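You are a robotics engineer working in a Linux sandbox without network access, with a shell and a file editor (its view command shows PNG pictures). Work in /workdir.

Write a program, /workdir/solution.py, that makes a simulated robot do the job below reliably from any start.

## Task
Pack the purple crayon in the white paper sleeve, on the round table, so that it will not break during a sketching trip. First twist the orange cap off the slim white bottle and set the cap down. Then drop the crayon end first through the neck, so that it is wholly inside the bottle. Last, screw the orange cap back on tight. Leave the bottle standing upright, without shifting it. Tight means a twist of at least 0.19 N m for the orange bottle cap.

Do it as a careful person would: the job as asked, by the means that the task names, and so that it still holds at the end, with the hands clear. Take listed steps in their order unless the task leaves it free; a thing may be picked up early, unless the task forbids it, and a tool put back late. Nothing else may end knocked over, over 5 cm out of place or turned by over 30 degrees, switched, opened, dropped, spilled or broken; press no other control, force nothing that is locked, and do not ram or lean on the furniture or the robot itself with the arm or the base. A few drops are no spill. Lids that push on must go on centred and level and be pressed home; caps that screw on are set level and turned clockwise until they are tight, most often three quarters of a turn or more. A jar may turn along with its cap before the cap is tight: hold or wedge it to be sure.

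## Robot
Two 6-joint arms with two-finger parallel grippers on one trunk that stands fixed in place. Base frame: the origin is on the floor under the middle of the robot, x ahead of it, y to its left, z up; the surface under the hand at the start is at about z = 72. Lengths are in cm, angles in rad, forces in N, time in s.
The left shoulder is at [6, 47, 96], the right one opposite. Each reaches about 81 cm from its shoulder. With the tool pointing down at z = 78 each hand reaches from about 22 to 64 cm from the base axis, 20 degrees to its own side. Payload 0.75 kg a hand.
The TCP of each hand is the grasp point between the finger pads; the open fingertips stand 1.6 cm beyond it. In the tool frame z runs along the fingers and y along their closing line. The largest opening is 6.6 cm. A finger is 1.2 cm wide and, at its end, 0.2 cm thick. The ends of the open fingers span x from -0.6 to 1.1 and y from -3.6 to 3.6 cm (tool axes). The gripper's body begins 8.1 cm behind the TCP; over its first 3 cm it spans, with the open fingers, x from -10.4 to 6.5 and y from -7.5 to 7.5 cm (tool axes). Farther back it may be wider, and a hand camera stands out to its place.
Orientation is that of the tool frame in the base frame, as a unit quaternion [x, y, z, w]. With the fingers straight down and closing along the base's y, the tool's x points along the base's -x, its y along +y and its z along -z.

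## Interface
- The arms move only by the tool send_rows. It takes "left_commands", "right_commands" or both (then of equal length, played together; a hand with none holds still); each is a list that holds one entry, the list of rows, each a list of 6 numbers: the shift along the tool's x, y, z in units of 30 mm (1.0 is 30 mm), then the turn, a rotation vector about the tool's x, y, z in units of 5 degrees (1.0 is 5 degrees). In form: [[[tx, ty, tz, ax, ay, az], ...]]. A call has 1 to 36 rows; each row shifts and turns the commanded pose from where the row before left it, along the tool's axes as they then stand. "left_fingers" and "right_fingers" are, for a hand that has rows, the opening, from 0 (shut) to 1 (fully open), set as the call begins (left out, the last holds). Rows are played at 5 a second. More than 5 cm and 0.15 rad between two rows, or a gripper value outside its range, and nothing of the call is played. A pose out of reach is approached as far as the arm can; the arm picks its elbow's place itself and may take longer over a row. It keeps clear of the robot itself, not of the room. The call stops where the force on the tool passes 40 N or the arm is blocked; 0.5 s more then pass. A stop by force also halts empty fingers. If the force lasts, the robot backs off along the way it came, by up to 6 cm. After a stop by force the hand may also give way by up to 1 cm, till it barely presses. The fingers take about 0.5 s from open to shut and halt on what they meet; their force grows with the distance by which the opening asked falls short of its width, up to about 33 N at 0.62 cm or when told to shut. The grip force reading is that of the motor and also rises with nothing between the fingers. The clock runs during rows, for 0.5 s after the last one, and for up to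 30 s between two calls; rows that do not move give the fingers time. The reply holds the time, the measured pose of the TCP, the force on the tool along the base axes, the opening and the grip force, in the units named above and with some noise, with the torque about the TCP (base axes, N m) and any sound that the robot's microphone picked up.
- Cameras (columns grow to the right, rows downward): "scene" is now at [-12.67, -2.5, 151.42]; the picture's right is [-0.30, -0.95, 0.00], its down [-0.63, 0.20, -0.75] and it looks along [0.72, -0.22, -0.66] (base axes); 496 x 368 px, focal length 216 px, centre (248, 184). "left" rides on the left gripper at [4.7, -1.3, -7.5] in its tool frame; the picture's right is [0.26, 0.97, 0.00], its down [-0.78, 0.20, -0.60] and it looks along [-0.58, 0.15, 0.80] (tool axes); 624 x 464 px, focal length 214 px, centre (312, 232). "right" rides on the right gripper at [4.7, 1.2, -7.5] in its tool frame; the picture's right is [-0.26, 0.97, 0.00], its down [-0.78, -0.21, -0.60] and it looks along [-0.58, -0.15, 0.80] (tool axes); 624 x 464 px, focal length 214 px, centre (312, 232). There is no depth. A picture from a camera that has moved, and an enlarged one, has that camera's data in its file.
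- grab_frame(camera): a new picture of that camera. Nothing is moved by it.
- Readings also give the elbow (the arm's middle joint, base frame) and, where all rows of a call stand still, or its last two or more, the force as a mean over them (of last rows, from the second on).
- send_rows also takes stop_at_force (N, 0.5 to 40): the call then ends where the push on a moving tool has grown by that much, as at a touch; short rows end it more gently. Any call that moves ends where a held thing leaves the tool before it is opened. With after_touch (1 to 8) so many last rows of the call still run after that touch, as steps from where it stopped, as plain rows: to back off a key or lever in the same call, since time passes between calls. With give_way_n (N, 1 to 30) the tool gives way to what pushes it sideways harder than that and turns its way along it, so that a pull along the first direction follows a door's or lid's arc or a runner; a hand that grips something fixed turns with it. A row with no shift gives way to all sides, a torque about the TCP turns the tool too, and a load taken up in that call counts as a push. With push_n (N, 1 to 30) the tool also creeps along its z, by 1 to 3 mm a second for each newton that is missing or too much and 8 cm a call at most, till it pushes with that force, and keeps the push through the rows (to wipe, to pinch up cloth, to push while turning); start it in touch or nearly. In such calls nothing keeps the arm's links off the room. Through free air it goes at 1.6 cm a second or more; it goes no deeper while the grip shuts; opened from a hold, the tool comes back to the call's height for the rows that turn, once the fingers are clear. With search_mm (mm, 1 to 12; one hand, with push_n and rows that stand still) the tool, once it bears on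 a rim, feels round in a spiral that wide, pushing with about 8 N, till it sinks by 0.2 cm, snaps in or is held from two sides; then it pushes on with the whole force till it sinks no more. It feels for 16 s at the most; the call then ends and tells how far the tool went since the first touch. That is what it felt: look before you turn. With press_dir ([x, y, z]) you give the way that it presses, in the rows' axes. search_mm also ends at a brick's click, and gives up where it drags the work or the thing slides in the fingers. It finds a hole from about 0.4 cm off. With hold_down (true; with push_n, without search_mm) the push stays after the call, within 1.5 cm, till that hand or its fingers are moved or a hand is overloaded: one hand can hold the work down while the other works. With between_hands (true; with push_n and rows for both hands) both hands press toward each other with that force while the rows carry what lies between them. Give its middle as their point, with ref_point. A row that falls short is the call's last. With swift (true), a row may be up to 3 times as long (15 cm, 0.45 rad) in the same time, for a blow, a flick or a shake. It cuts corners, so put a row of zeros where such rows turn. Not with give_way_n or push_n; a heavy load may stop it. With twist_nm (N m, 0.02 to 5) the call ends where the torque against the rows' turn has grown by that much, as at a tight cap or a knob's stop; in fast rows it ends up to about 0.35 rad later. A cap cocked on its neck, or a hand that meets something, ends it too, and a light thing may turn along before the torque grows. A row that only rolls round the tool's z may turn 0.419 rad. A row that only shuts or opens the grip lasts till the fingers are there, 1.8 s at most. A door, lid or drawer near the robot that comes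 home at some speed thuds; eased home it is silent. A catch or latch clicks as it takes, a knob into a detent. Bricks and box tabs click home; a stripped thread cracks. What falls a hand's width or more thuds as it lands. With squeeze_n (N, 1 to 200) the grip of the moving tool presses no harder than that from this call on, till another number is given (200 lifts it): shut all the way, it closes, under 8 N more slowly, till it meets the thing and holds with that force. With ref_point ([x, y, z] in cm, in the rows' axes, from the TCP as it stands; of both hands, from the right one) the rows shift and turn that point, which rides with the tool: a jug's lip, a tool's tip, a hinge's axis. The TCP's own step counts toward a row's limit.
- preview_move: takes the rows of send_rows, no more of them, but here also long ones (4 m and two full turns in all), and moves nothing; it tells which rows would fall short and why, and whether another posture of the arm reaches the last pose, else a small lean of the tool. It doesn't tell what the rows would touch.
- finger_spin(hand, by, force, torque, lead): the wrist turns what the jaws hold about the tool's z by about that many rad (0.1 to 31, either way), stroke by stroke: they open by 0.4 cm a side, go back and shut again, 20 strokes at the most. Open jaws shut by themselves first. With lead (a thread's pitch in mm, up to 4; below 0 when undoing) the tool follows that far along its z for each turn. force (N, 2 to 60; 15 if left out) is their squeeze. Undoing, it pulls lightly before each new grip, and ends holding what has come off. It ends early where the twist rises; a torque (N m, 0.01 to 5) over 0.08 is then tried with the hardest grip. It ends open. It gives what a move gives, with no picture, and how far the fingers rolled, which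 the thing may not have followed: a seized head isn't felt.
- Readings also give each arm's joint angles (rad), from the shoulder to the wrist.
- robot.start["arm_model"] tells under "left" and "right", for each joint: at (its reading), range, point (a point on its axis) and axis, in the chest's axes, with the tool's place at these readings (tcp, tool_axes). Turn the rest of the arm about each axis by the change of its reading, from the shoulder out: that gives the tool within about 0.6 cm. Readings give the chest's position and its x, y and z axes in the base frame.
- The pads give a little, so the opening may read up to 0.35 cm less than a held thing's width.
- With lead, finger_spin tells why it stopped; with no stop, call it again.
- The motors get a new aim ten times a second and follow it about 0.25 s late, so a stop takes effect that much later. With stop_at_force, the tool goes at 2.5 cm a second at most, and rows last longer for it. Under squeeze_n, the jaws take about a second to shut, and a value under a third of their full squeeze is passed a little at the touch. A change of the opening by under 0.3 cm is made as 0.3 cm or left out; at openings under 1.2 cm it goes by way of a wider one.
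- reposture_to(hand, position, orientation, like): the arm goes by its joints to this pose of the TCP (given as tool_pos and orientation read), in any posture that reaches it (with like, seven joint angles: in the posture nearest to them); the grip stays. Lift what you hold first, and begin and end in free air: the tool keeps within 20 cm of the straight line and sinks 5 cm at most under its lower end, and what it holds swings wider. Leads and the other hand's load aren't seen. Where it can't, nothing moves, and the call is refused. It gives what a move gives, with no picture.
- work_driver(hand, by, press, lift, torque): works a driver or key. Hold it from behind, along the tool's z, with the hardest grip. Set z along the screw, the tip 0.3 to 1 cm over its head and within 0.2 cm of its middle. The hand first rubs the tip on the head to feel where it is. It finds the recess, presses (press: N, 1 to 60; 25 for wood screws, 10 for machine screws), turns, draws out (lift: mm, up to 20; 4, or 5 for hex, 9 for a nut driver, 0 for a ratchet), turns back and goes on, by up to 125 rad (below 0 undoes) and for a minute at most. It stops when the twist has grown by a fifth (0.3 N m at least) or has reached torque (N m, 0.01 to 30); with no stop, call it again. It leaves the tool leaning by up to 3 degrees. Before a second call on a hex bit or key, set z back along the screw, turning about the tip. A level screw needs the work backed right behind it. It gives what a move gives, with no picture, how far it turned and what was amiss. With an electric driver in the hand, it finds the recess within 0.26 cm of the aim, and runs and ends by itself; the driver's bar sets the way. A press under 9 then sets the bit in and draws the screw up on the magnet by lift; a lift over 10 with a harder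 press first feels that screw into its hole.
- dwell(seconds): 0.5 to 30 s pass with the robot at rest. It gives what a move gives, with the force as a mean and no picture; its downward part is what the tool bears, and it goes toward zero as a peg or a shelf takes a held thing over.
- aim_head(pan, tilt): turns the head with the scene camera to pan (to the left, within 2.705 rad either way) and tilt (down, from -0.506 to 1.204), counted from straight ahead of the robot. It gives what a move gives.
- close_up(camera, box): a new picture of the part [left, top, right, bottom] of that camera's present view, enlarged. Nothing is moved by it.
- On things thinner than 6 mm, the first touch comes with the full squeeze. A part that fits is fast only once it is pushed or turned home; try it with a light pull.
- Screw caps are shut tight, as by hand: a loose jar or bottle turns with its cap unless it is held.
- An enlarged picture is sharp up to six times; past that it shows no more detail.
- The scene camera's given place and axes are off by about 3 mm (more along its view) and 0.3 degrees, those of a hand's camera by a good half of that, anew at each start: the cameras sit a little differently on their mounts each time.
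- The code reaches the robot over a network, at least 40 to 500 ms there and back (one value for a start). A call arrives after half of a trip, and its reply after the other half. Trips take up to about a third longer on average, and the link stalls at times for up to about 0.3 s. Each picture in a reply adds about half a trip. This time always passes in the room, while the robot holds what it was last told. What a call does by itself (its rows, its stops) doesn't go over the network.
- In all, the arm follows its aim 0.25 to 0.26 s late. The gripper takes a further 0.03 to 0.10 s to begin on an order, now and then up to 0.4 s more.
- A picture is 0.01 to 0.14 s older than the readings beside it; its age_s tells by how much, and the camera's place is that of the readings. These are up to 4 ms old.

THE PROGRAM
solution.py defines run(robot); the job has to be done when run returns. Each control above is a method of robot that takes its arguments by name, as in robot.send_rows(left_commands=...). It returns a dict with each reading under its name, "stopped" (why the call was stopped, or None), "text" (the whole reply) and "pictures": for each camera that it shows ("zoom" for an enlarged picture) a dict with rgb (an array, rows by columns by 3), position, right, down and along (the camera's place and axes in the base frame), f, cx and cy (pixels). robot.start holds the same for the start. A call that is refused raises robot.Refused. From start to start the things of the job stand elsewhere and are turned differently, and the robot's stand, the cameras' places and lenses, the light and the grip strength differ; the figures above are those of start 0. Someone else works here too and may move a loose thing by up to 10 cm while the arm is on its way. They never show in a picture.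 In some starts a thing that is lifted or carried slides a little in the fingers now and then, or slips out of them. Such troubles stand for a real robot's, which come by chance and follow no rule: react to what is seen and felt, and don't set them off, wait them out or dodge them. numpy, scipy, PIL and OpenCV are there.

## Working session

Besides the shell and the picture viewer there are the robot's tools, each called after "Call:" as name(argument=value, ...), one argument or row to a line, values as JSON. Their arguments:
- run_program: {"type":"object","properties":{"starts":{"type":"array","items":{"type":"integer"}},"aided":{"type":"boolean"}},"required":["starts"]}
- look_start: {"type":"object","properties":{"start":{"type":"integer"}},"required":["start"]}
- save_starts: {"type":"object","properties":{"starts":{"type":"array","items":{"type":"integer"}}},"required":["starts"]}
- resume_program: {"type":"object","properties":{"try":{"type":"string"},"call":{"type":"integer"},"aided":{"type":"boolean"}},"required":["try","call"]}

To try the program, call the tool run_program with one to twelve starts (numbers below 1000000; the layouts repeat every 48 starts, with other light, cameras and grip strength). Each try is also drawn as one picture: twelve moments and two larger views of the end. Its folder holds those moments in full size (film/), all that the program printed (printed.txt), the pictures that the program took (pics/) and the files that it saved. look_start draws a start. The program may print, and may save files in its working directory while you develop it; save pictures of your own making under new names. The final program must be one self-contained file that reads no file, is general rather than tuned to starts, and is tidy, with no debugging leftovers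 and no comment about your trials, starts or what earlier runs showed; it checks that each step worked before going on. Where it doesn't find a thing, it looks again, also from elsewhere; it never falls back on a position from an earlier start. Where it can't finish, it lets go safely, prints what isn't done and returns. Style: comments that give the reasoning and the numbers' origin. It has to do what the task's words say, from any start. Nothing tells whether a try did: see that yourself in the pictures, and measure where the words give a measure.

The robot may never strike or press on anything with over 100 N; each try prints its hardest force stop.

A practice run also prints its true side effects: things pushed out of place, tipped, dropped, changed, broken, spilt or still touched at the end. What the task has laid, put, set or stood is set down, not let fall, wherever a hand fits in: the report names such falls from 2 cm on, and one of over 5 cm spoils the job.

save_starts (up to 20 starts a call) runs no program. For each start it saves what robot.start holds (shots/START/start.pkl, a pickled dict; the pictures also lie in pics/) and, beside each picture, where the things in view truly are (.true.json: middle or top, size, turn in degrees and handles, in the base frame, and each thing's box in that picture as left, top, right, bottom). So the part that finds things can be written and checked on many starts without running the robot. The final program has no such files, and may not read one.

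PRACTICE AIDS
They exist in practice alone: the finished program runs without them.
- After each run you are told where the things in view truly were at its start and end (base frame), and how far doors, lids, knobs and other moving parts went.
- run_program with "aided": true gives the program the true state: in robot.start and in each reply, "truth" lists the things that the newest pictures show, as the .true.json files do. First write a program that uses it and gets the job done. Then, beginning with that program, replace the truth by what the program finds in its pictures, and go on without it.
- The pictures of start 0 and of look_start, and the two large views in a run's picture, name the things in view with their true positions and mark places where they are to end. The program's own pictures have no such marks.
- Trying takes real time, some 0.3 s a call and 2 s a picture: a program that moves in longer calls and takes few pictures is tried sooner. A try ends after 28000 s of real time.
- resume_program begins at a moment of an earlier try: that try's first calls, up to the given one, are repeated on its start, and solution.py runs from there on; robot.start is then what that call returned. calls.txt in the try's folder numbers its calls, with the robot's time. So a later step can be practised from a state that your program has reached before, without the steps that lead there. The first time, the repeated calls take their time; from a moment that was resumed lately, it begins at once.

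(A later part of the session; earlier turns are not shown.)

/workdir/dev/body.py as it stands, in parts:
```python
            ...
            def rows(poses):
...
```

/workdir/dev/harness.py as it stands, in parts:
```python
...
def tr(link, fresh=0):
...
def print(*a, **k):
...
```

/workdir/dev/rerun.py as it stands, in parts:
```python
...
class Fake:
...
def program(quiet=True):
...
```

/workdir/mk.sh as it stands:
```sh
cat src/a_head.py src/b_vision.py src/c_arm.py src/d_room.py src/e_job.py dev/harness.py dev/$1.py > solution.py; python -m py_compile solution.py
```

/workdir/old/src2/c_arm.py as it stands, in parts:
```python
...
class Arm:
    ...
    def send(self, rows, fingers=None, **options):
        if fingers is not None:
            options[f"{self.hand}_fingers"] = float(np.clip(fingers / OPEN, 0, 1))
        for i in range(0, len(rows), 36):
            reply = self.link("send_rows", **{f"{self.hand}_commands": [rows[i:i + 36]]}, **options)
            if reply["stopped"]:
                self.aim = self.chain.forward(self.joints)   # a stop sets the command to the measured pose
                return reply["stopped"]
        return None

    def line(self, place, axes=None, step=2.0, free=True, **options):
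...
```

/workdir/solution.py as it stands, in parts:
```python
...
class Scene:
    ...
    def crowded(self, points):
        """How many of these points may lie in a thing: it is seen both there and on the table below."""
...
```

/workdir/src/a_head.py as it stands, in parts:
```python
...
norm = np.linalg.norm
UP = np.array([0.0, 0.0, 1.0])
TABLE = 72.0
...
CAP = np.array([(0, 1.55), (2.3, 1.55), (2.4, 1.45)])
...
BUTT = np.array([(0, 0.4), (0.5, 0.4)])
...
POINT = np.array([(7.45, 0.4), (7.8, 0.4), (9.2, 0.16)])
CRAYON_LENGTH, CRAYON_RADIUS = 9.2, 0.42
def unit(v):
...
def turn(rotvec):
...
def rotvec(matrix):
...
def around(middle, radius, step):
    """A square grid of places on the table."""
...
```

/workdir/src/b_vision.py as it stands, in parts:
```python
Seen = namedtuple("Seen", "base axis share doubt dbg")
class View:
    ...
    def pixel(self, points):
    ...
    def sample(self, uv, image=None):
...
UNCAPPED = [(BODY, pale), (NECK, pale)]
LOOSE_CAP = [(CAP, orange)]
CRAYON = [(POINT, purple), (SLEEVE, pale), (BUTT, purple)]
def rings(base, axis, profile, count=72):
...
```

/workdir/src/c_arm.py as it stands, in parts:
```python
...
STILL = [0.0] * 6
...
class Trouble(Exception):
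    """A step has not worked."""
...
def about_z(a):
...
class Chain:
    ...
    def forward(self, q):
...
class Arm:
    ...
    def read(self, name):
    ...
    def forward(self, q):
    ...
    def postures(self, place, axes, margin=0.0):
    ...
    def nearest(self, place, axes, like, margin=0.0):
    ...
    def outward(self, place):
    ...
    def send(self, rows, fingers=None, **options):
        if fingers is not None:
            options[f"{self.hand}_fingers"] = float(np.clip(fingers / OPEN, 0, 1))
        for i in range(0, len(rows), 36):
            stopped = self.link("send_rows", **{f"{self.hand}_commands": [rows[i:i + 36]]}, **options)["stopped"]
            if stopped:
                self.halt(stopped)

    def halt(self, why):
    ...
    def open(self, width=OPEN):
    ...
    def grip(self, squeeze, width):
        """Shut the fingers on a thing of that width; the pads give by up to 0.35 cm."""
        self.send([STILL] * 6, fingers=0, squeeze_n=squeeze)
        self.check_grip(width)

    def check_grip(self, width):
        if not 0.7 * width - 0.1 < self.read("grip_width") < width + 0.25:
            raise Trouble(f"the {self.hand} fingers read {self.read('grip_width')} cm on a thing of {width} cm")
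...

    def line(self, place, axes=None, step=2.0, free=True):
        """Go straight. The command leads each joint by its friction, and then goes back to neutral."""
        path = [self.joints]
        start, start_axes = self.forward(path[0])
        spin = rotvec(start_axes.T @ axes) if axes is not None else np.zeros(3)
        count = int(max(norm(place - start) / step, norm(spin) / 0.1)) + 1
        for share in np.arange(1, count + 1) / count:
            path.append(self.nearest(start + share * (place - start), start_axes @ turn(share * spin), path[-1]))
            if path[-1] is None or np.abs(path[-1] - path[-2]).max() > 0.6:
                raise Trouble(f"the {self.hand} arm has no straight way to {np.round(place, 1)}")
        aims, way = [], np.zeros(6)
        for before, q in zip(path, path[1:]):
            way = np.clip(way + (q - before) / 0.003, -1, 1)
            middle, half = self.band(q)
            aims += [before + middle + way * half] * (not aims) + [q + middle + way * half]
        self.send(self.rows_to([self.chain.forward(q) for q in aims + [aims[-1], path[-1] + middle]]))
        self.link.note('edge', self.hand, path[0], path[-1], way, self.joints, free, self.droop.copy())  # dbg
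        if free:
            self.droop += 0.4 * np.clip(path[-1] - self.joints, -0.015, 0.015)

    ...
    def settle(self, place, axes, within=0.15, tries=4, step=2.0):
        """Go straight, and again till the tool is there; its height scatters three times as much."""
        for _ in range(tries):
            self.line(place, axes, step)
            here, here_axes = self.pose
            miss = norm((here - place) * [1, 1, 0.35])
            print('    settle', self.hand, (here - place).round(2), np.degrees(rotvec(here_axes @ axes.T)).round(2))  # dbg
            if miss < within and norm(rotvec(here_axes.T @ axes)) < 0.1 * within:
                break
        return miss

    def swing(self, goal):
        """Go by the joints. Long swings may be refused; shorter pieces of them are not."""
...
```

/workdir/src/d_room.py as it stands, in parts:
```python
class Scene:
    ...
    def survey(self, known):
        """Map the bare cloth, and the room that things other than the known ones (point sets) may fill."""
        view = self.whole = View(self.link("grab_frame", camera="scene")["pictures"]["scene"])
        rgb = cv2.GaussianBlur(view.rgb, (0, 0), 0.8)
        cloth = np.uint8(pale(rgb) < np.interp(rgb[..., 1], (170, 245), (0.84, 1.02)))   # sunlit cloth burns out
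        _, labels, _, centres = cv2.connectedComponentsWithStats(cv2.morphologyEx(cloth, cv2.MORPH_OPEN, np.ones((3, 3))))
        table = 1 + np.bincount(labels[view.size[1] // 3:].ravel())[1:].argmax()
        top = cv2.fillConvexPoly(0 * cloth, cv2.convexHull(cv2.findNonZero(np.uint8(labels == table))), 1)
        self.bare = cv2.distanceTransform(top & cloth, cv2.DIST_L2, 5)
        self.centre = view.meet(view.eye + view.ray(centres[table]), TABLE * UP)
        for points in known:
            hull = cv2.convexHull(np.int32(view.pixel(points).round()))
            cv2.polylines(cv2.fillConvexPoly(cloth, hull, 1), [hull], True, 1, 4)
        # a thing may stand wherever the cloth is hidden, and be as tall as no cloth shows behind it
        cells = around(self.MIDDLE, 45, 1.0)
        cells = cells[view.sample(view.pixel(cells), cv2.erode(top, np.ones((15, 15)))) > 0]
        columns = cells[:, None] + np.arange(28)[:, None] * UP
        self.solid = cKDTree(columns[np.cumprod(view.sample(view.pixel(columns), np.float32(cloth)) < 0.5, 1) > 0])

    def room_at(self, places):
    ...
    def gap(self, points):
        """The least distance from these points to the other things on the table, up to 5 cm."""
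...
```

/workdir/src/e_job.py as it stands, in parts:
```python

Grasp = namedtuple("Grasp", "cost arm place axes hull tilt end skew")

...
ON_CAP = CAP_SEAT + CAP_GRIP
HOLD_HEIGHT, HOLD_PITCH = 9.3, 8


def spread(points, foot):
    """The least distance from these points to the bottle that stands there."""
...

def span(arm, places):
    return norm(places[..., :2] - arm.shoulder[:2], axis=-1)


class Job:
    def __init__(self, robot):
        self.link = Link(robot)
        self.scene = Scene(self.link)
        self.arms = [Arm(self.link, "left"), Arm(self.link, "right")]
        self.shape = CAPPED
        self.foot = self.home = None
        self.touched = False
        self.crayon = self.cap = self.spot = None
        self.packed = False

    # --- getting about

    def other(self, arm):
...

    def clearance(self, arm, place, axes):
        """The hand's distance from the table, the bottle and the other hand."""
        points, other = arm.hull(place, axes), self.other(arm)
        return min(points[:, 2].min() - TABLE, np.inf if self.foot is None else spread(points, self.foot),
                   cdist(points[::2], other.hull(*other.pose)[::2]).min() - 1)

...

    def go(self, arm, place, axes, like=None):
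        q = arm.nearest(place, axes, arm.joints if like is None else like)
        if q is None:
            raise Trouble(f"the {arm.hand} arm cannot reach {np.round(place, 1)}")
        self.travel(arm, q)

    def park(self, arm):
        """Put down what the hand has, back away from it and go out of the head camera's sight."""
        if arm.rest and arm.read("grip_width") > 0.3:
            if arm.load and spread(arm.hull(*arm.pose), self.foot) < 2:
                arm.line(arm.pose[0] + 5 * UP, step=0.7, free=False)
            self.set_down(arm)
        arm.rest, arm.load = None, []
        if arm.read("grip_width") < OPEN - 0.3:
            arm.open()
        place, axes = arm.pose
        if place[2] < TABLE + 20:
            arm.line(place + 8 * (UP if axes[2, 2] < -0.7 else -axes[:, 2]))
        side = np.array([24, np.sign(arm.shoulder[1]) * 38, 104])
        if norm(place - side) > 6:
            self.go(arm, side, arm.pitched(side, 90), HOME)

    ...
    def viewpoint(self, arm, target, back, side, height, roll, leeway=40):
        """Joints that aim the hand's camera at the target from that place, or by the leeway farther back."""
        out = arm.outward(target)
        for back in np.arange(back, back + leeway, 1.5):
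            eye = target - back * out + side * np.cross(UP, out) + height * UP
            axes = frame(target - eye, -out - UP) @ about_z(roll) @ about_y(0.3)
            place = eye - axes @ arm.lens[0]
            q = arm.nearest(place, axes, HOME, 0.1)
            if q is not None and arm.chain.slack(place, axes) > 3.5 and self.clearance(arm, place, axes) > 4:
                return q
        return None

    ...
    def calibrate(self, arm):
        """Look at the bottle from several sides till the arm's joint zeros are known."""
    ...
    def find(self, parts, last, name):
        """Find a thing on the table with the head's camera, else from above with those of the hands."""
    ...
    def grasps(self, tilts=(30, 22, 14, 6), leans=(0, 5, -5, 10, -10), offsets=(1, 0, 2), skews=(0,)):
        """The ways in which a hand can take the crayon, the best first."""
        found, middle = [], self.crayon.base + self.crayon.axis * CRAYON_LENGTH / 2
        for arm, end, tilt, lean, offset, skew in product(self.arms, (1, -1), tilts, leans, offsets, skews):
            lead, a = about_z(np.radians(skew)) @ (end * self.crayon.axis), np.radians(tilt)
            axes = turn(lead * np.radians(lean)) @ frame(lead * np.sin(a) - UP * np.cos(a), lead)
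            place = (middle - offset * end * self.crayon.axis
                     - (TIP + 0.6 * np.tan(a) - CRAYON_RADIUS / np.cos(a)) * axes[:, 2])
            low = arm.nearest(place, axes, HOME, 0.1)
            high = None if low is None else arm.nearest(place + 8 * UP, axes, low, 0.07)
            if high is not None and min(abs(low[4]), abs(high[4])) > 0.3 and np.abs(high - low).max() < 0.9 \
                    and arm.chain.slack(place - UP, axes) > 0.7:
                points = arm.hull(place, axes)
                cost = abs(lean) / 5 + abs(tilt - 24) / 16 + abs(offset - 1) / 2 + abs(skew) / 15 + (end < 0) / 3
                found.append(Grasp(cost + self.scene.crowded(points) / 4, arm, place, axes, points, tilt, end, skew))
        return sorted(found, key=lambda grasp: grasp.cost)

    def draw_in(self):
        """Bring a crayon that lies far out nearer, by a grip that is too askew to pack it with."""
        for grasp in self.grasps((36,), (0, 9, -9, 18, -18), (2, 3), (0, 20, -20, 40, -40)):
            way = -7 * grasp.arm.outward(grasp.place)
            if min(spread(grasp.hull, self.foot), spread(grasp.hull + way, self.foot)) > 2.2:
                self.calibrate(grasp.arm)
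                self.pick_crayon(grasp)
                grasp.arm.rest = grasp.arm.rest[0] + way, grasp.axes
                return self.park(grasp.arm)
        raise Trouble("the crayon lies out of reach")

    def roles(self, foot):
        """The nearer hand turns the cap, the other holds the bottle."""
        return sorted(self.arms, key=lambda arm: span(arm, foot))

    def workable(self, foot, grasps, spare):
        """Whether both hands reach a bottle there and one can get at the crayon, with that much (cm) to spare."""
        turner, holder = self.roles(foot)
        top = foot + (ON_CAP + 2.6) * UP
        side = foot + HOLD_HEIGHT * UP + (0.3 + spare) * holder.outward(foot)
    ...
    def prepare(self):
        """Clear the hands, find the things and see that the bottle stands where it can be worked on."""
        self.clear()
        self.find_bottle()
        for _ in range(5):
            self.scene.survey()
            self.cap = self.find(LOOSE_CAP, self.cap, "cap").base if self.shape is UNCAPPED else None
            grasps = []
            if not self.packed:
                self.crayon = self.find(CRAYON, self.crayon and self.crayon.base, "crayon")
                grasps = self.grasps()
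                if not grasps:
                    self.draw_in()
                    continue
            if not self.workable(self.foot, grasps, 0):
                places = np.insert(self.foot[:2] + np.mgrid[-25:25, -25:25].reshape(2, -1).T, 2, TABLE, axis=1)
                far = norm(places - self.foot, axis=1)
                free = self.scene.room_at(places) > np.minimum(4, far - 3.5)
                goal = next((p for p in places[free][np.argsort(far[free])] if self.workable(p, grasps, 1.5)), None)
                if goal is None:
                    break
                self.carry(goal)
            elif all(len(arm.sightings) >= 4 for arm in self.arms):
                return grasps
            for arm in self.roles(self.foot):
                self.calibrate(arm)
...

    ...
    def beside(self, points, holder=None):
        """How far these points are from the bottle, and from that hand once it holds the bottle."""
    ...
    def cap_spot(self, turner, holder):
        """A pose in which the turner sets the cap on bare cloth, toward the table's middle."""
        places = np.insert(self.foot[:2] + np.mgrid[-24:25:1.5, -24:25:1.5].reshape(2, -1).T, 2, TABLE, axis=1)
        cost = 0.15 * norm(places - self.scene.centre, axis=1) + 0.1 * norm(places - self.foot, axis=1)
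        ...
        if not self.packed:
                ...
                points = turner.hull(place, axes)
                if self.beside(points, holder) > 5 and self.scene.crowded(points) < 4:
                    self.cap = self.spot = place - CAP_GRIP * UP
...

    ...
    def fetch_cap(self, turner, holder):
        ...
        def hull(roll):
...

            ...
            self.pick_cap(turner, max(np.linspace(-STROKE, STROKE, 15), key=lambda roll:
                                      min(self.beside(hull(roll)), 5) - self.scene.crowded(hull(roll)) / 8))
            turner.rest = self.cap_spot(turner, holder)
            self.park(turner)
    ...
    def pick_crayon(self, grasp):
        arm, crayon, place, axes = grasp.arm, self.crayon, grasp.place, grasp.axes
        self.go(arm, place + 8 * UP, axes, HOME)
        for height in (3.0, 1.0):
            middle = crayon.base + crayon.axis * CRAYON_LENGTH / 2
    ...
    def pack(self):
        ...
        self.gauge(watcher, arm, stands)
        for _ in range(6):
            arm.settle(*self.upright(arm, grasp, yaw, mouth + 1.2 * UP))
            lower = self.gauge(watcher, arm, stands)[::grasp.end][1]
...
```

View /workdir/m.png

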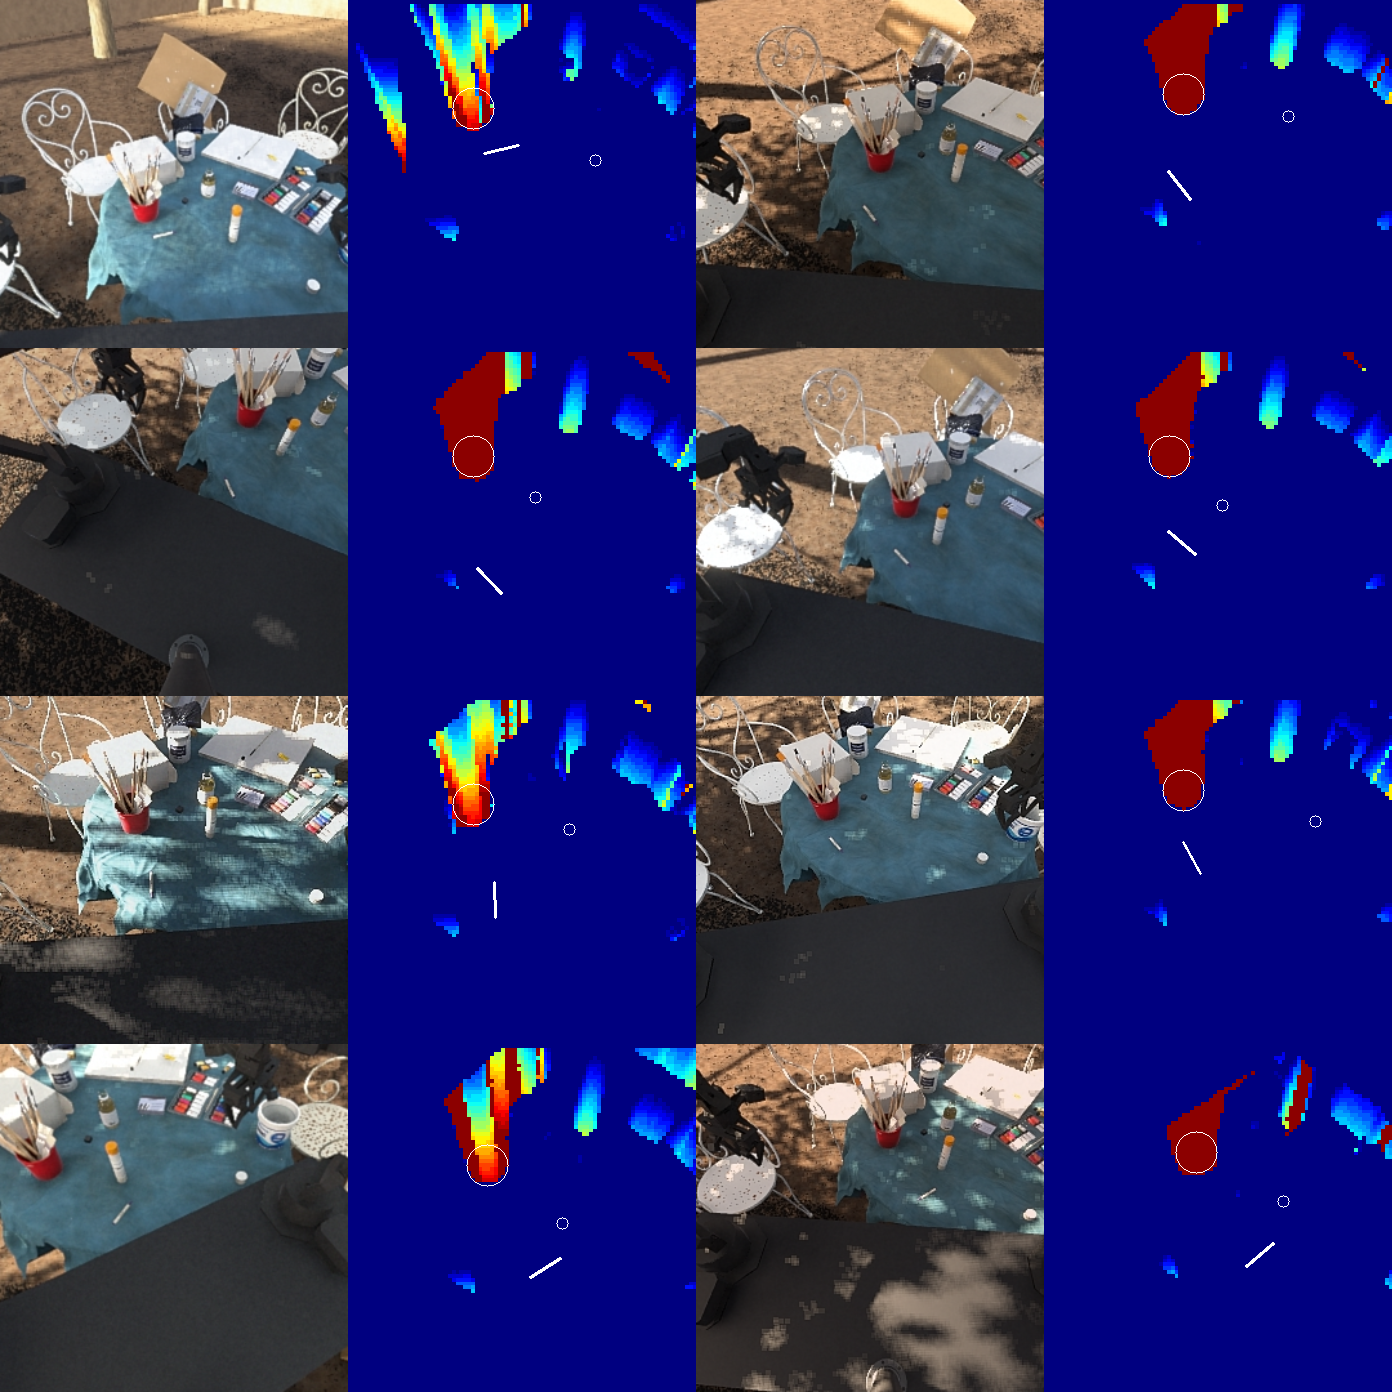

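```bash
cd /workdir; python - <<'EOF'
s=open('src/e_job.py').read()
def rep(a,b,n=1):
    global s
    assert s.count(a)==n,(a,s.count(a)); s=s.replace(a,b)
rep('Grasp = namedtuple("Grasp", "cost arm place axes hull tilt end skew")','Grasp = namedtuple("Grasp", "cost arm place axes hull gap tilt end skew")')
rep('''def span(arm, places):''','''def off_trunk(points):
    """The least distance from these points to the robot's own platform, which ends at x = 18, z = 82."""
    return norm(np.maximum(points[:, ::2] - [18, 82], 0), axis=1).min()


def span(arm, places):''')
a=s.index('    def clearance(self'); b=s.index('    def go(self')
s=s[:a]+'''    def clearances(self, arm, place, axes):
        """The hand's distances from the table, the bottle, the other hand, the platform and other things.

        4 cm is ample. The last two are overdrawn already, and so get a head start.
        """
        points, other = arm.hull(place, axes), self.other(arm)
        return np.array([points[:, 2].min() - TABLE, 5 if self.foot is None else spread(points, self.foot),
                         cdist(points[::2], other.hull(*other.pose)[::2]).min() - 1,
                         off_trunk(points) + 3, self.scene.gap(points) + 1.5])

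    def travel(self, arm, goal):
        """Swing to these joints, by way of raised and drawn-in poses where the hand would pass too near."""
        def raised(q, lift):
            place, axes = arm.forward(q)
            higher = arm.nearest(place + lift * (UP - 0.6 * arm.outward(place)), axes, q, 0.05)
            return [higher] if lift and place[2] < TABLE + 30 and higher is not None else []

        def room(stops):
            """The least share of the needed clearances that this way keeps."""
            return min(np.min(self.clearances(arm, *arm.forward(q)) / needed)
                       for a, b in zip(stops, stops[1:]) for q in np.linspace(a, b, 25))

        start = arm.joints
        ways = [[start, *raised(start, first), *raised(goal, last), goal]
                for first, last in sorted(product((0, 6, 12, 18), repeat=2), key=sum)]
        needed = np.clip(0.8 * np.minimum(*[self.clearances(arm, *arm.forward(q)) for q in (start, goal)]), 0.01, 4)
        stops = next((way for way in ways if room(way) >= 1), None) or max(ways, key=room)
        if room(stops) < 0.37:
            raise Trouble(f"the {arm.hand} arm has no free way")
        print('  travel', arm.hand, goal.round(2), 'stops', len(stops), round(room(stops), 1), needed.round(1))  # dbg
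        for q in stops[1:]:
            arm.swing(q)

'''+s[b:]
rep("self.clearance(arm, place, axes) > 4:","self.clearances(arm, place, axes).min() > 4:")
rep('''                cost = abs(lean) / 5 + abs(tilt - 24) / 16 + abs(offset - 1) / 2 + abs(skew) / 15 + (end < 0) / 3
                found.append(Grasp(cost + self.scene.crowded(points) / 4, arm, place, axes, points, tilt, end, skew))
''','''                gap = self.scene.gap(points)
                cost = abs(lean) / 5 + abs(tilt - 24) / 16 + abs(offset - 1) / 2 + abs(skew) / 15 + (end < 0) / 3
                if off_trunk(points) > 2:
                    found.append(Grasp(cost + max(3.5 - gap, 0) ** 2, arm, place, axes, points, gap, tilt, end, skew))
''')
rep('''            self.scene.survey()
            self.cap = self.find(LOOSE_CAP, self.cap, "cap").base if self.shape is UNCAPPED else None
            grasps = []
            if not self.packed:
                self.crayon = self.find(CRAYON, self.crayon and self.crayon.base, "crayon")
                grasps = self.grasps()
                if not grasps:
                    self.draw_in()
                    continue
''','''            known, self.cap = [rings(self.foot, UP, [(0, 1.5), (16, 1.5)], 8)], self.cap if self.shape is UNCAPPED else None
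            if self.shape is UNCAPPED:
                self.cap = self.find(LOOSE_CAP, self.cap, "cap").base
                known.append(rings(self.cap, UP, CAP, 8))
            if not self.packed:
                self.crayon = self.find(CRAYON, self.crayon and self.crayon.base, "crayon")
                known.append(rings(self.crayon.base, self.crayon.axis, np.vstack([BUTT, POINT]), 8))
            self.scene.survey(known)
            grasps = [] if self.packed else self.grasps()
            if not self.packed and not grasps:
                self.draw_in()
                continue
''')
rep("places = np.insert(self.foot[:2] + np.mgrid[-25:25, -25:25].reshape(2, -1).T, 2, TABLE, axis=1)","places = around(self.foot, 25, 1.0)")
rep("places = np.insert(self.foot[:2] + np.mgrid[-24:25:1.5, -24:25:1.5].reshape(2, -1).T, 2, TABLE, axis=1)","places = around(self.foot, 24, 1.5)")
rep("if self.beside(points, holder) > 5 and self.scene.crowded(points) < 4:","if self.beside(points, holder) > 5 and min(self.scene.gap(points), off_trunk(points)) > 3:")
rep('''min(self.beside(hull(roll)), 5) - self.scene.crowded(hull(roll)) / 8))''','''min(self.beside(hull(roll)), self.scene.gap(hull(roll)), off_trunk(hull(roll)))))''')
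open('src/e_job.py','w').write(s)
EOF
cat > dev/an34.py <<'EOF'
import sys; sys.path.insert(0,'/workdir/dev')
from rerun import *
g=program(); globals().update({k:v for k,v in g.items() if not k.startswith('__') and k!='print'})
rng=np.random.default_rng(0)
def potgap(P,pot):
    r=norm(P[:,:2]-pot[:2],axis=1); z=P[:,2]-72
    return np.hypot(np.maximum(r-np.interp(z,[0,10],[4.3,5.55]),0),np.maximum(z-10,0)).min()
for run in sys.argv[1:]:
    rb=Fake(run); log=rb.all; job=Job(rb)
    e=next(e for e in log if e[0]=='grab_frame'); T={t['name']:t for t in log[0][3]['truth']}
    job.scene.link=lambda *a,**k: e[3]
    foot=np.array(T['empty varnish bottle']['centre'][:2]+[72.]); c=T['crayon']; ax=np.array([np.cos(np.radians(c['yaw'])),np.sin(np.radians(c['yaw'])),0])
    job.scene.survey([rings(foot,UP,[(0,1.5),(16,1.5)]),rings(np.array(c['centre'])-4.6*ax,ax,[(0,.45),(9.2,.45)])]); job.foot=foot
    w=next(t['centre'] for e2 in log for t in e2[3].get('truth',[]) if t['name']=='white bottle cap'); pot=np.array(w)+[33.2,52.6,0]
    def test(mid,yaw):
        ax=np.array([np.cos(yaw),np.sin(yaw),0]); job.crayon=Seen(mid-4.6*ax,ax,0,0,0)
        G=job.grasps(); D=job.grasps((36,),(0,9,-9,18,-18),(2,3),(0,20,-20,40,-40))
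        f=lambda G: 'none' if not G else '%s cost %.1f gap %.1f true %.1f tilt %d end %d skew %d maxgap %.1f'%(G[0].arm.hand[0],G[0].cost,G[0].gap,potgap(G[0].hull,pot),G[0].tilt,G[0].end,G[0].skew,max(x.gap for x in G))
        if not G or G[0].gap<3: print(mid[:2].round(1),round(np.degrees(yaw)),'dpot %.1f'%norm((mid-pot)[:2]),f(G),'||',f(D))
    print(run,'own'); test(np.array(c['centre']),np.radians(c['yaw'])); print('random')
    n=0
    while n<40:
        mid=np.array([rng.uniform(26,58),rng.uniform(-12,18),72.42])
        if norm((mid-pot)[:2])<10.5: continue
        n+=1; test(mid,rng.uniform(-np.pi,np.pi))
EOF
python dev/an34.py 033_start27 033_start31 031_start17 031_start26
```

```text
033_start27 own
[52.5  5.3] -77 dpot 13.0 l cost 7.9 gap 1.2 true 0.6 tilt 22 end 1 skew 0 maxgap 1.2 || r cost 6.0 gap 5.0 true 7.8 tilt 36 end -1 skew -40 maxgap 5.0
random
[26.5 12.4] 149 dpot 36.7 l cost 3.2 gap 2.5 true 18.5 tilt 22 end 1 skew 0 maxgap 2.5 || l cost 2.8 gap 2.5 true 15.3 tilt 36 end 1 skew 0 maxgap 4.5
[26.1 13.7] -168 dpot 37.1 l cost 7.3 gap 1.1 true 19.8 tilt 6 end 1 skew 0 maxgap 1.1 || l cost 10.4 gap 0.5 true 13.3 tilt 36 end 1 skew 0 maxgap 1.0
[33.7 14.3] -159 dpot 29.6 l cost 10.2 gap 0.4 true 7.9 tilt 30 end 1 skew 0 maxgap 0.5 || l cost 6.2 gap 2.1 true 21.5 tilt 36 end -1 skew 40 maxgap 2.7
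[32.4 16.3] -49 dpot 31.0 l cost 4.4 gap 1.7 true 12.6 tilt 30 end -1 skew 0 maxgap 1.8 || l cost 2.7 gap 2.7 true 11.3 tilt 36 end -1 skew 0 maxgap 3.6
[56.4  1.8] 93 dpot 12.8 none || r cost 4.4 gap 5.0 true 9.9 tilt 36 end 1 skew -40 maxgap 5.0
[26.5 13.9] 173 dpot 36.8 l cost 9.6 gap 0.5 true 14.1 tilt 22 end 1 skew 0 maxgap 0.6 || l cost 11.2 gap 0.6 true 14.1 tilt 36 end 1 skew -20 maxgap 0.9
[40.2 15.9] -165 dpot 23.3 l cost 0.6 gap 2.8 true 3.1 tilt 22 end 1 skew 0 maxgap 5.0 || l cost 4.2 gap 2.2 true 3.9 tilt 36 end 1 skew 20 maxgap 2.8
033_start31 own
random
[30.1 13.9] -159 dpot 33.2 l cost 9.6 gap 0.4 true 12.6 tilt 22 end 1 skew 0 maxgap 0.6 || l cost 11.3 gap 0.3 true 10.8 tilt 36 end 1 skew 0 maxgap 1.2
[54.2  3.3] -56 dpot 12.9 l cost 7.9 gap 1.1 true 1.5 tilt 30 end 1 skew 0 maxgap 1.2 || l cost 3.9 gap 3.7 true 5.0 tilt 36 end 1 skew 40 maxgap 4.1
[49.9 13.8] -91 dpot 13.3 l cost 3.0 gap 2.0 true 2.3 tilt 30 end 1 skew 0 maxgap 2.9 || l cost 1.8 gap 3.4 true 3.8 tilt 36 end 1 skew 0 maxgap 5.0
[26.2 11.2] 172 dpot 37.0 l cost 3.8 gap 2.3 true 14.7 tilt 30 end 1 skew 0 maxgap 2.4 || l cost 3.3 gap 2.7 true 15.4 tilt 36 end 1 skew -20 maxgap 4.1
[28.3 14.1] 48 dpot 35.0 l cost 1.8 gap 2.3 true 18.5 tilt 22 end -1 skew 0 maxgap 2.7 || l cost 3.5 gap 2.1 true 16.7 tilt 36 end -1 skew 0 maxgap 4.6
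[52.7 -0.5] -63 dpot 16.8 l cost 1.9 gap 2.8 true 3.1 tilt 30 end 1 skew 0 maxgap 3.5 || l cost 3.4 gap 2.0 true 2.3 tilt 36 end 1 skew 0 maxgap 5.0
031_start17 own
random
[26.  10.3] 127 dpot 33.6 l cost 4.3 gap 1.6 true 16.6 tilt 22 end 1 skew 0 maxgap 1.7 || r cost 3.0 gap 2.4 true 15.0 tilt 36 end 1 skew 0 maxgap 4.8
[35.4 11. ] 25 dpot 24.3 l cost 1.2 gap 3.0 true 5.1 tilt 22 end -1 skew 0 maxgap 3.2 || l cost 1.7 gap 3.2 true 4.9 tilt 36 end -1 skew 0 maxgap 4.0
[33.6 12.7] 31 dpot 26.2 l cost 6.6 gap 1.2 true 7.6 tilt 30 end -1 skew 0 maxgap 1.6 || l cost 3.6 gap 3.0 true 3.7 tilt 36 end -1 skew -20 maxgap 3.3
[26.6  5.4] -111 dpot 33.2 l cost 4.8 gap 2.4 true 16.6 tilt 6 end 1 skew 0 maxgap 2.4 || r cost 6.0 gap 5.0 true 18.9 tilt 36 end -1 skew 40 maxgap 5.0
[31.2 13.6] 116 dpot 28.8 l cost 2.6 gap 2.1 true 12.1 tilt 22 end 1 skew 0 maxgap 2.1 || r cost 3.8 gap 3.0 true 12.4 tilt 36 end 1 skew 0 maxgap 3.0
031_start26 own
random
[31.7 10.4] -149 dpot 31.9 l cost 3.1 gap 2.2 true 21.4 tilt 6 end -1 skew 0 maxgap 2.3 || l cost 6.7 gap 1.5 true 14.4 tilt 36 end 1 skew 20 maxgap 2.6
[56.  -9.2] -178 dpot 16.3 r cost 3.7 gap 1.8 true 5.5 tilt 22 end -1 skew 0 maxgap 2.3 || r cost 8.3 gap 2.8 true 7.3 tilt 36 end -1 skew -40 maxgap 2.8
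[36.3 17.7] -85 dpot 29.5 l cost 0.6 gap 2.8 true 19.1 tilt 22 end 1 skew 0 maxgap 4.0 || l cost 1.2 gap 4.0 true 21.4 tilt 36 end 1 skew 0 maxgap 5.0
[52.6 -6.8] 31 dpot 16.3 r cost 2.0 gap 2.3 true 9.8 tilt 22 end 1 skew 0 maxgap 2.4 || r cost 3.6 gap 3.2 true 13.3 tilt 36 end 1 skew 0 maxgap 4.2
[29.5  6.7] -31 dpot 33.7 l cost 4.6 gap 1.6 true 13.2 tilt 22 end -1 skew 0 maxgap 2.0 || r cost 3.5 gap 3.3 true 13.9 tilt 36 end -1 skew -20 maxgap 4.5
[31.   9.3] 124 dpot 32.4 l cost 3.8 gap 1.7 true 15.3 tilt 22 end 1 skew 0 maxgap 1.7 || r cost 2.6 gap 2.6 true 13.6 tilt 36 end 1 skew 0 maxgap 3.7
[47.7 -0.9] 27 dpot 16.8 r cost 0.4 gap 3.0 true 9.8 tilt 22 end 1 skew 0 maxgap 3.9 || r cost 1.2 gap 3.9 true 13.7 tilt 36 end 1 skew 0 maxgap 5.0
[31.3 14.3] 142 dpot 33.1 l cost 3.5 gap 2.1 true 22.5 tilt 6 end -1 skew 0 maxgap 2.4 || l cost 8.1 gap 1.5 true 9.5 tilt 36 end 1 skew 40 maxgap 2.0
[51.2  6.2] -111 dpot 12.0 l cost 11.2 gap 0.3 true 0.0 tilt 22 end 1 skew 0 maxgap 0.4 || r cost 2.1 gap 3.2 true 4.9 tilt 36 end -1 skew 0 maxgap 5.0
[52.3 -0. ] -74 dpot 12.3 l cost 7.3 gap 1.4 true 1.1 tilt 30 end 1 skew 0 maxgap 1.4 || r cost 3.7 gap 3.0 true 5.9 tilt 36 end -1 skew -20 maxgap 3.9
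[56.1 -4.1] -176 dpot 12.0 r cost 1.5 gap 2.9 true 5.9 tilt 30 end -1 skew 0 maxgap 3.6 || r cost 1.9 gap 2.9 true 6.2 tilt 36 end -1 skew 0 maxgap 3.5
[54.7 16.8] 37 dpot 14.1 l cost 2.7 gap 2.2 true 2.3 tilt 30 end 1 skew 0 maxgap 3.2 || l cost 1.6 gap 2.9 true 2.9 tilt 36 end 1 skew 0 maxgap 5.0
```

```bash
cd /workdir; sed -i 's/np.ones((15, 15))/np.ones((27, 27))/' src/d_room.py; python dev/an33.py 033_start27 033_start30 033_start31 033_start33 031_start23 033_start51 031_start17 031_start26 033_start29 033_start28 031_start8 031_start10
```

```text
(no output)
```

View /workdir/m.png

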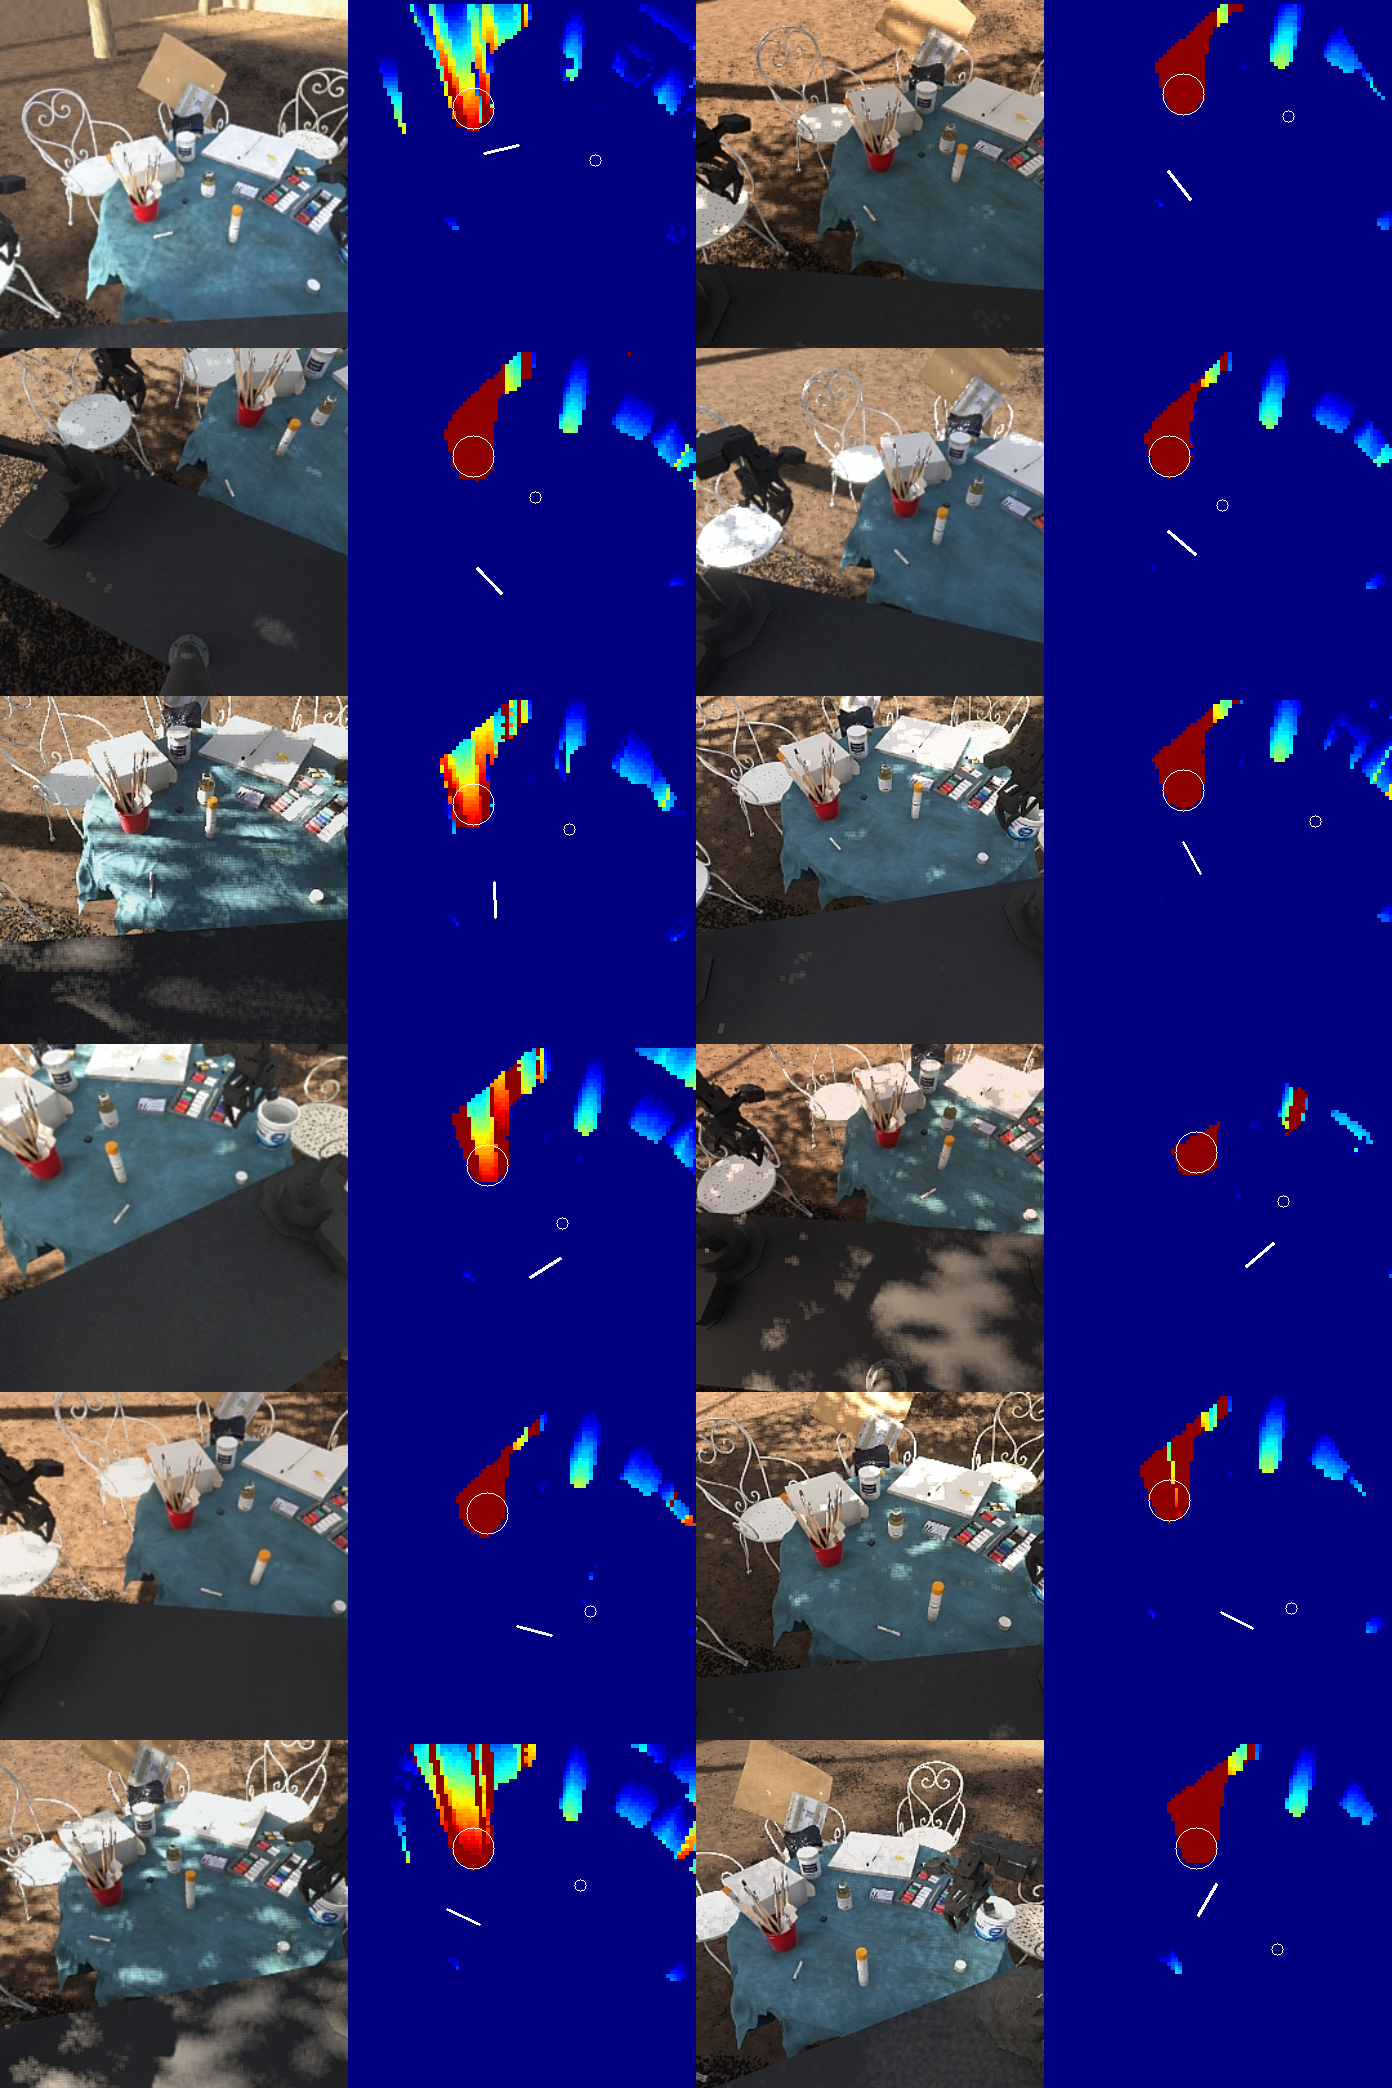

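```bash
cd /workdir; python - <<'EOF'
def edit(f):
    global s,fn
    fn=f; s=open(f).read()
def rep(a,b,n=1):
    global s
    assert s.count(a)==n,(a,s.count(a)); s=s.replace(a,b); open(fn,'w').write(s)
edit('src/d_room.py')
rep("[hull], True, 1, 4)","[hull], True, 1, 6)")
rep('''        self.solid = cKDTree(columns[np.cumprod(view.sample(view.pixel(columns), np.float32(cloth)) < 0.5, 1) > 0])
''','''        filled = np.cumprod(view.sample(view.pixel(columns), np.float32(cloth)) < 0.5, 1) > 0
        self.solid = cKDTree(columns[filled & filled[:, 4:5]])   # under 4 cm: glints, or too low for the hand's body
''')
edit('src/c_arm.py')
rep('''            stopped = self.link("send_rows", **{f"{self.hand}_commands": [rows[i:i + 36]]}, **options)["stopped"]
            if stopped:
                self.halt(stopped)
''','''            reply = self.link("send_rows", **{f"{self.hand}_commands": [rows[i:i + 36]]}, **options)
            if reply["stopped"]:
                self.halt(reply["stopped"])
            if "out of reach" in reply["text"]:
                raise Trouble(f"the {self.hand} arm fell short of its aim")
''')
rep('''        self.send([STILL] * 6, fingers=0, squeeze_n=squeeze)
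        self.check_grip(width)
''','''        self.send([STILL] * 6, fingers=0, squeeze_n=squeeze)
        if self.read("grip_width") > width:
            self.send([STILL] * 6)   # the gripper is late at times
        self.check_grip(width)
''')
rep("self.droop += 0.4 * np.clip(path[-1] - self.joints, -0.015, 0.015)","self.droop = np.clip(self.droop + 0.4 * np.clip(path[-1] - self.joints, -0.015, 0.015), -0.012, 0.012)")
rep('''                break
        return miss
''','''                break
        if miss > 1:
            raise Trouble(f"the {self.hand} tool stays {miss:.1f} cm off its aim")
''')
a=s.index('    def line(self'); b=s.index('        aims, way = []')
s=s[:a]+'''    def path(self, place, axes=None, step=2.0):
        """The joints along the straight way to that pose, or None if the arm has no such way."""
        path = [self.joints]
        start, start_axes = self.forward(path[0])
        spin = rotvec(start_axes.T @ axes) if axes is not None else np.zeros(3)
        count = int(max(norm(place - start) / step, norm(spin) / 0.1)) + 1
        for share in np.arange(1, count + 1) / count:
            path.append(self.nearest(start + share * (place - start), start_axes @ turn(share * spin), path[-1]))
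            if path[-1] is None or np.abs(path[-1] - path[-2]).max() > 0.6:
                return None
        return path

    def line(self, place, axes=None, step=2.0, free=True):
        """Go straight. The command leads each joint by its friction, and then goes back to neutral."""
        path = self.path(place, axes, step)
        if path is None:
            raise Trouble(f"the {self.hand} arm has no straight way to {np.round(place, 1)}")
'''+s[b:]
open(fn,'w').write(s)
edit('src/e_job.py')
rep('''            arm.line(place + 8 * (UP if axes[2, 2] < -0.7 else -axes[:, 2]))
''','''            back = UP if axes[2, 2] < -0.7 else -axes[:, 2]
            ways = [place + way for way in (8 * back, 4 * back + 6 * UP, 8 * UP, -4 * axes[:, 2]) if arm.path(place + way)]
            if ways:
                arm.line(ways[0])
''')
rep('''                cost = abs(lean) / 5 + abs(tilt - 24) / 16 + abs(offset - 1) / 2 + abs(skew) / 15 + (end < 0) / 3
                if off_trunk(points) > 2:
                    found.append(Grasp(cost + max(3.5 - gap, 0) ** 2, arm, place, axes, points, gap, tilt, end, skew))
''','''                cost = (abs(lean) / 5 + abs(tilt - 24) / 16 + abs(offset - 1) / 2 + abs(skew) / 15 + (end < 0) / 3
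                        + max(3.5 - gap, 0) ** 2 + 0.6 * self.tried.count((arm, end)))
                if off_trunk(points) > 2:
                    found.append(Grasp(cost, arm, place, axes, points, gap, tilt, end, skew))
''')
rep('''        self.packed = False

''','''        self.packed = False
        self.tried = []

''')
rep('''        arm, crayon, place, axes = grasp.arm, self.crayon, grasp.place, grasp.axes
''','''        arm, crayon, place, axes = grasp.arm, self.crayon, grasp.place, grasp.axes
        self.tried.append((arm, grasp.end))
''')
a=s.index('    def draw_in(self'); b=s.index('    def roles(')
s=s[:a]+'''    def draw_in(self):
        """Move a crayon that lies too far out or too near something, by a grip too askew to pack it with."""
        inward = 8 * unit((OPEN_SPOT - self.crayon.base - self.crayon.axis * CRAYON_LENGTH / 2) * [1, 1, 0])
        for grasp, veer in product(self.grasps((36,), (0, 9, -9, 18, -18), (2, 3), (0, 20, -20, 40, -40)), (0, 0.8, -0.8)):
            arm, way = grasp.arm, about_z(veer) @ inward
            points = np.vstack([grasp.hull, grasp.hull + way])
            if (min(spread(points, self.foot), self.scene.gap(points), off_trunk(points)) > 2.2
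                    and all(arm.postures(grasp.place + way + height * UP, grasp.axes, 0.07) for height in (-1, 5))
                    and (self.cap is None or norm(grasp.place + way - self.cap) > 11)):
                print('draw in', arm.hand, grasp.cost, grasp.skew, grasp.gap, way)  # dbg
                self.calibrate(arm)
                self.pick_crayon(grasp)
                arm.rest = arm.rest[0] + way, grasp.axes
                self.park(arm)
                tr(self.link, 1)  # dbg
                return True
        return False

'''+s[b:]
rep('''            grasps = [] if self.packed else self.grasps()
            if not self.packed and not grasps:
                self.draw_in()
                continue
''','''            grasps = [] if self.packed else self.grasps()
            roomy = [grasp for grasp in grasps if grasp.gap > 2]
            if not self.packed and not roomy and self.draw_in():
                continue
            grasps = roomy or grasps
''')
rep("HOLD_HEIGHT, HOLD_PITCH = 9.3, 8\n","HOLD_HEIGHT, HOLD_PITCH = 9.3, 8\nOPEN_SPOT = np.array([39.0, 0.0, TABLE])\n")
rep('''        for _ in range(5):
            known,''','''        for _ in range(6):
            known,''')
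EOF
sh mk.sh full
```

```text
(no output)
```

Call:
run_program(
  starts=[27,29],
  aided=true,
)

```text
start 27: the program ran to its end; ended at 325 s after 252 calls; force stops 0; side effects: none; picture: runs/035_start27/film.png
truly, at the start (base frame, cm): empty varnish bottle middle [49.4, -19.2, 79.5], turned -1.0 degrees; crayon middle [52.5, 5.3, 72.4], turned -77.0 degrees; orange bottle cap middle [49.4, -19.2, 86.6], turned -1.0 degrees; white bottle cap middle [30.0, -40.0, 73.1], turned -135.0 degrees; narrow white paintbrush middle [62.2, 11.1, 79.2], turned -157.0 degrees; black round paintbrush middle [67.0, 8.5, 84.4], turned -153.0 degrees
truly, at the end (base frame, cm): empty varnish bottle middle [49.6, -19.0, 79.5], turned 0.0 degrees; crayon middle [49.5, -18.8, 77.0], turned -83.0 degrees; white bottle cap middle [30.0, -40.0, 73.1], turned -135.0 degrees; orange bottle cap middle [49.6, -19.0, 86.6], turned -153.0 degrees; water tub middle [39.8, -59.0, 78.2], turned -153.0 degrees; paint tube middle [54.6, -48.5, 72.7], turned 130.0 degrees
truly, parts that move: charcoal box tray slides from 0 (shut) to 82 (open) mm: 0 at the start, 0 to 0 on the way, 0 at the end

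start 29: the program ran to its end; ended at 251 s after 195 calls; force stops 0; side effects: none; picture: runs/035_start29/film.png
truly, at the start (base frame, cm): empty varnish bottle middle [34.2, -18.0, 79.5], turned 67.0 degrees; crayon middle [28.9, -3.2, 72.4], turned 75.0 degrees; orange bottle cap middle [34.2, -18.0, 86.6], turned 67.0 degrees; narrow white paintbrush middle [58.6, 7.6, 79.2], turned -157.0 degrees; black round paintbrush middle [63.5, 4.9, 84.4], turned -153.0 degrees; capped round paintbrush middle [64.9, 6.4, 85.7], turned -147.0 degrees; wide orange flat paintbrush middle [61.9, 14.6, 83.9], turned -107.0 degrees; wide white paintbrush middle [61.6, 7.6, 79.3], turned -138.0 degrees; fine round paintbrush middle [63.8, 6.0, 83.2], turned -130.0 degrees; brown round paintbrush middle [64.2, 6.4, 82.8], turned -130.0 degrees; dark flat paintbrush middle [63.4, 13.3, 83.5], turned -115.0 degrees; orange round paintbrush middle [65.0, 8.5, 84.0], turned -142.0 degrees; small dark flat paintbrush middle [62.9, 12.4, 81.7], turned -114.0 degrees; medium flat paintbrush middle [63.6, 11.4, 82.1], turned -99.0 degrees; red brush pot middle [59.7, 9.1, 77.0], turned -135.0 degrees
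truly, at the end (base frame, cm): empty varnish bottle middle [34.3, -17.9, 79.5], turned 75.0 degrees; crayon middle [34.5, -17.7, 77.0], turned -3.0 degrees; orange bottle cap middle [34.3, -17.9, 86.6], turned -83.0 degrees; white bottle cap middle [26.4, -43.6, 73.1], turned -135.0 degrees; water tub middle [36.2, -62.5, 78.2], turned -153.0 degrees; paint tube middle [51.1, -52.1, 72.7], turned 130.0 degrees
```

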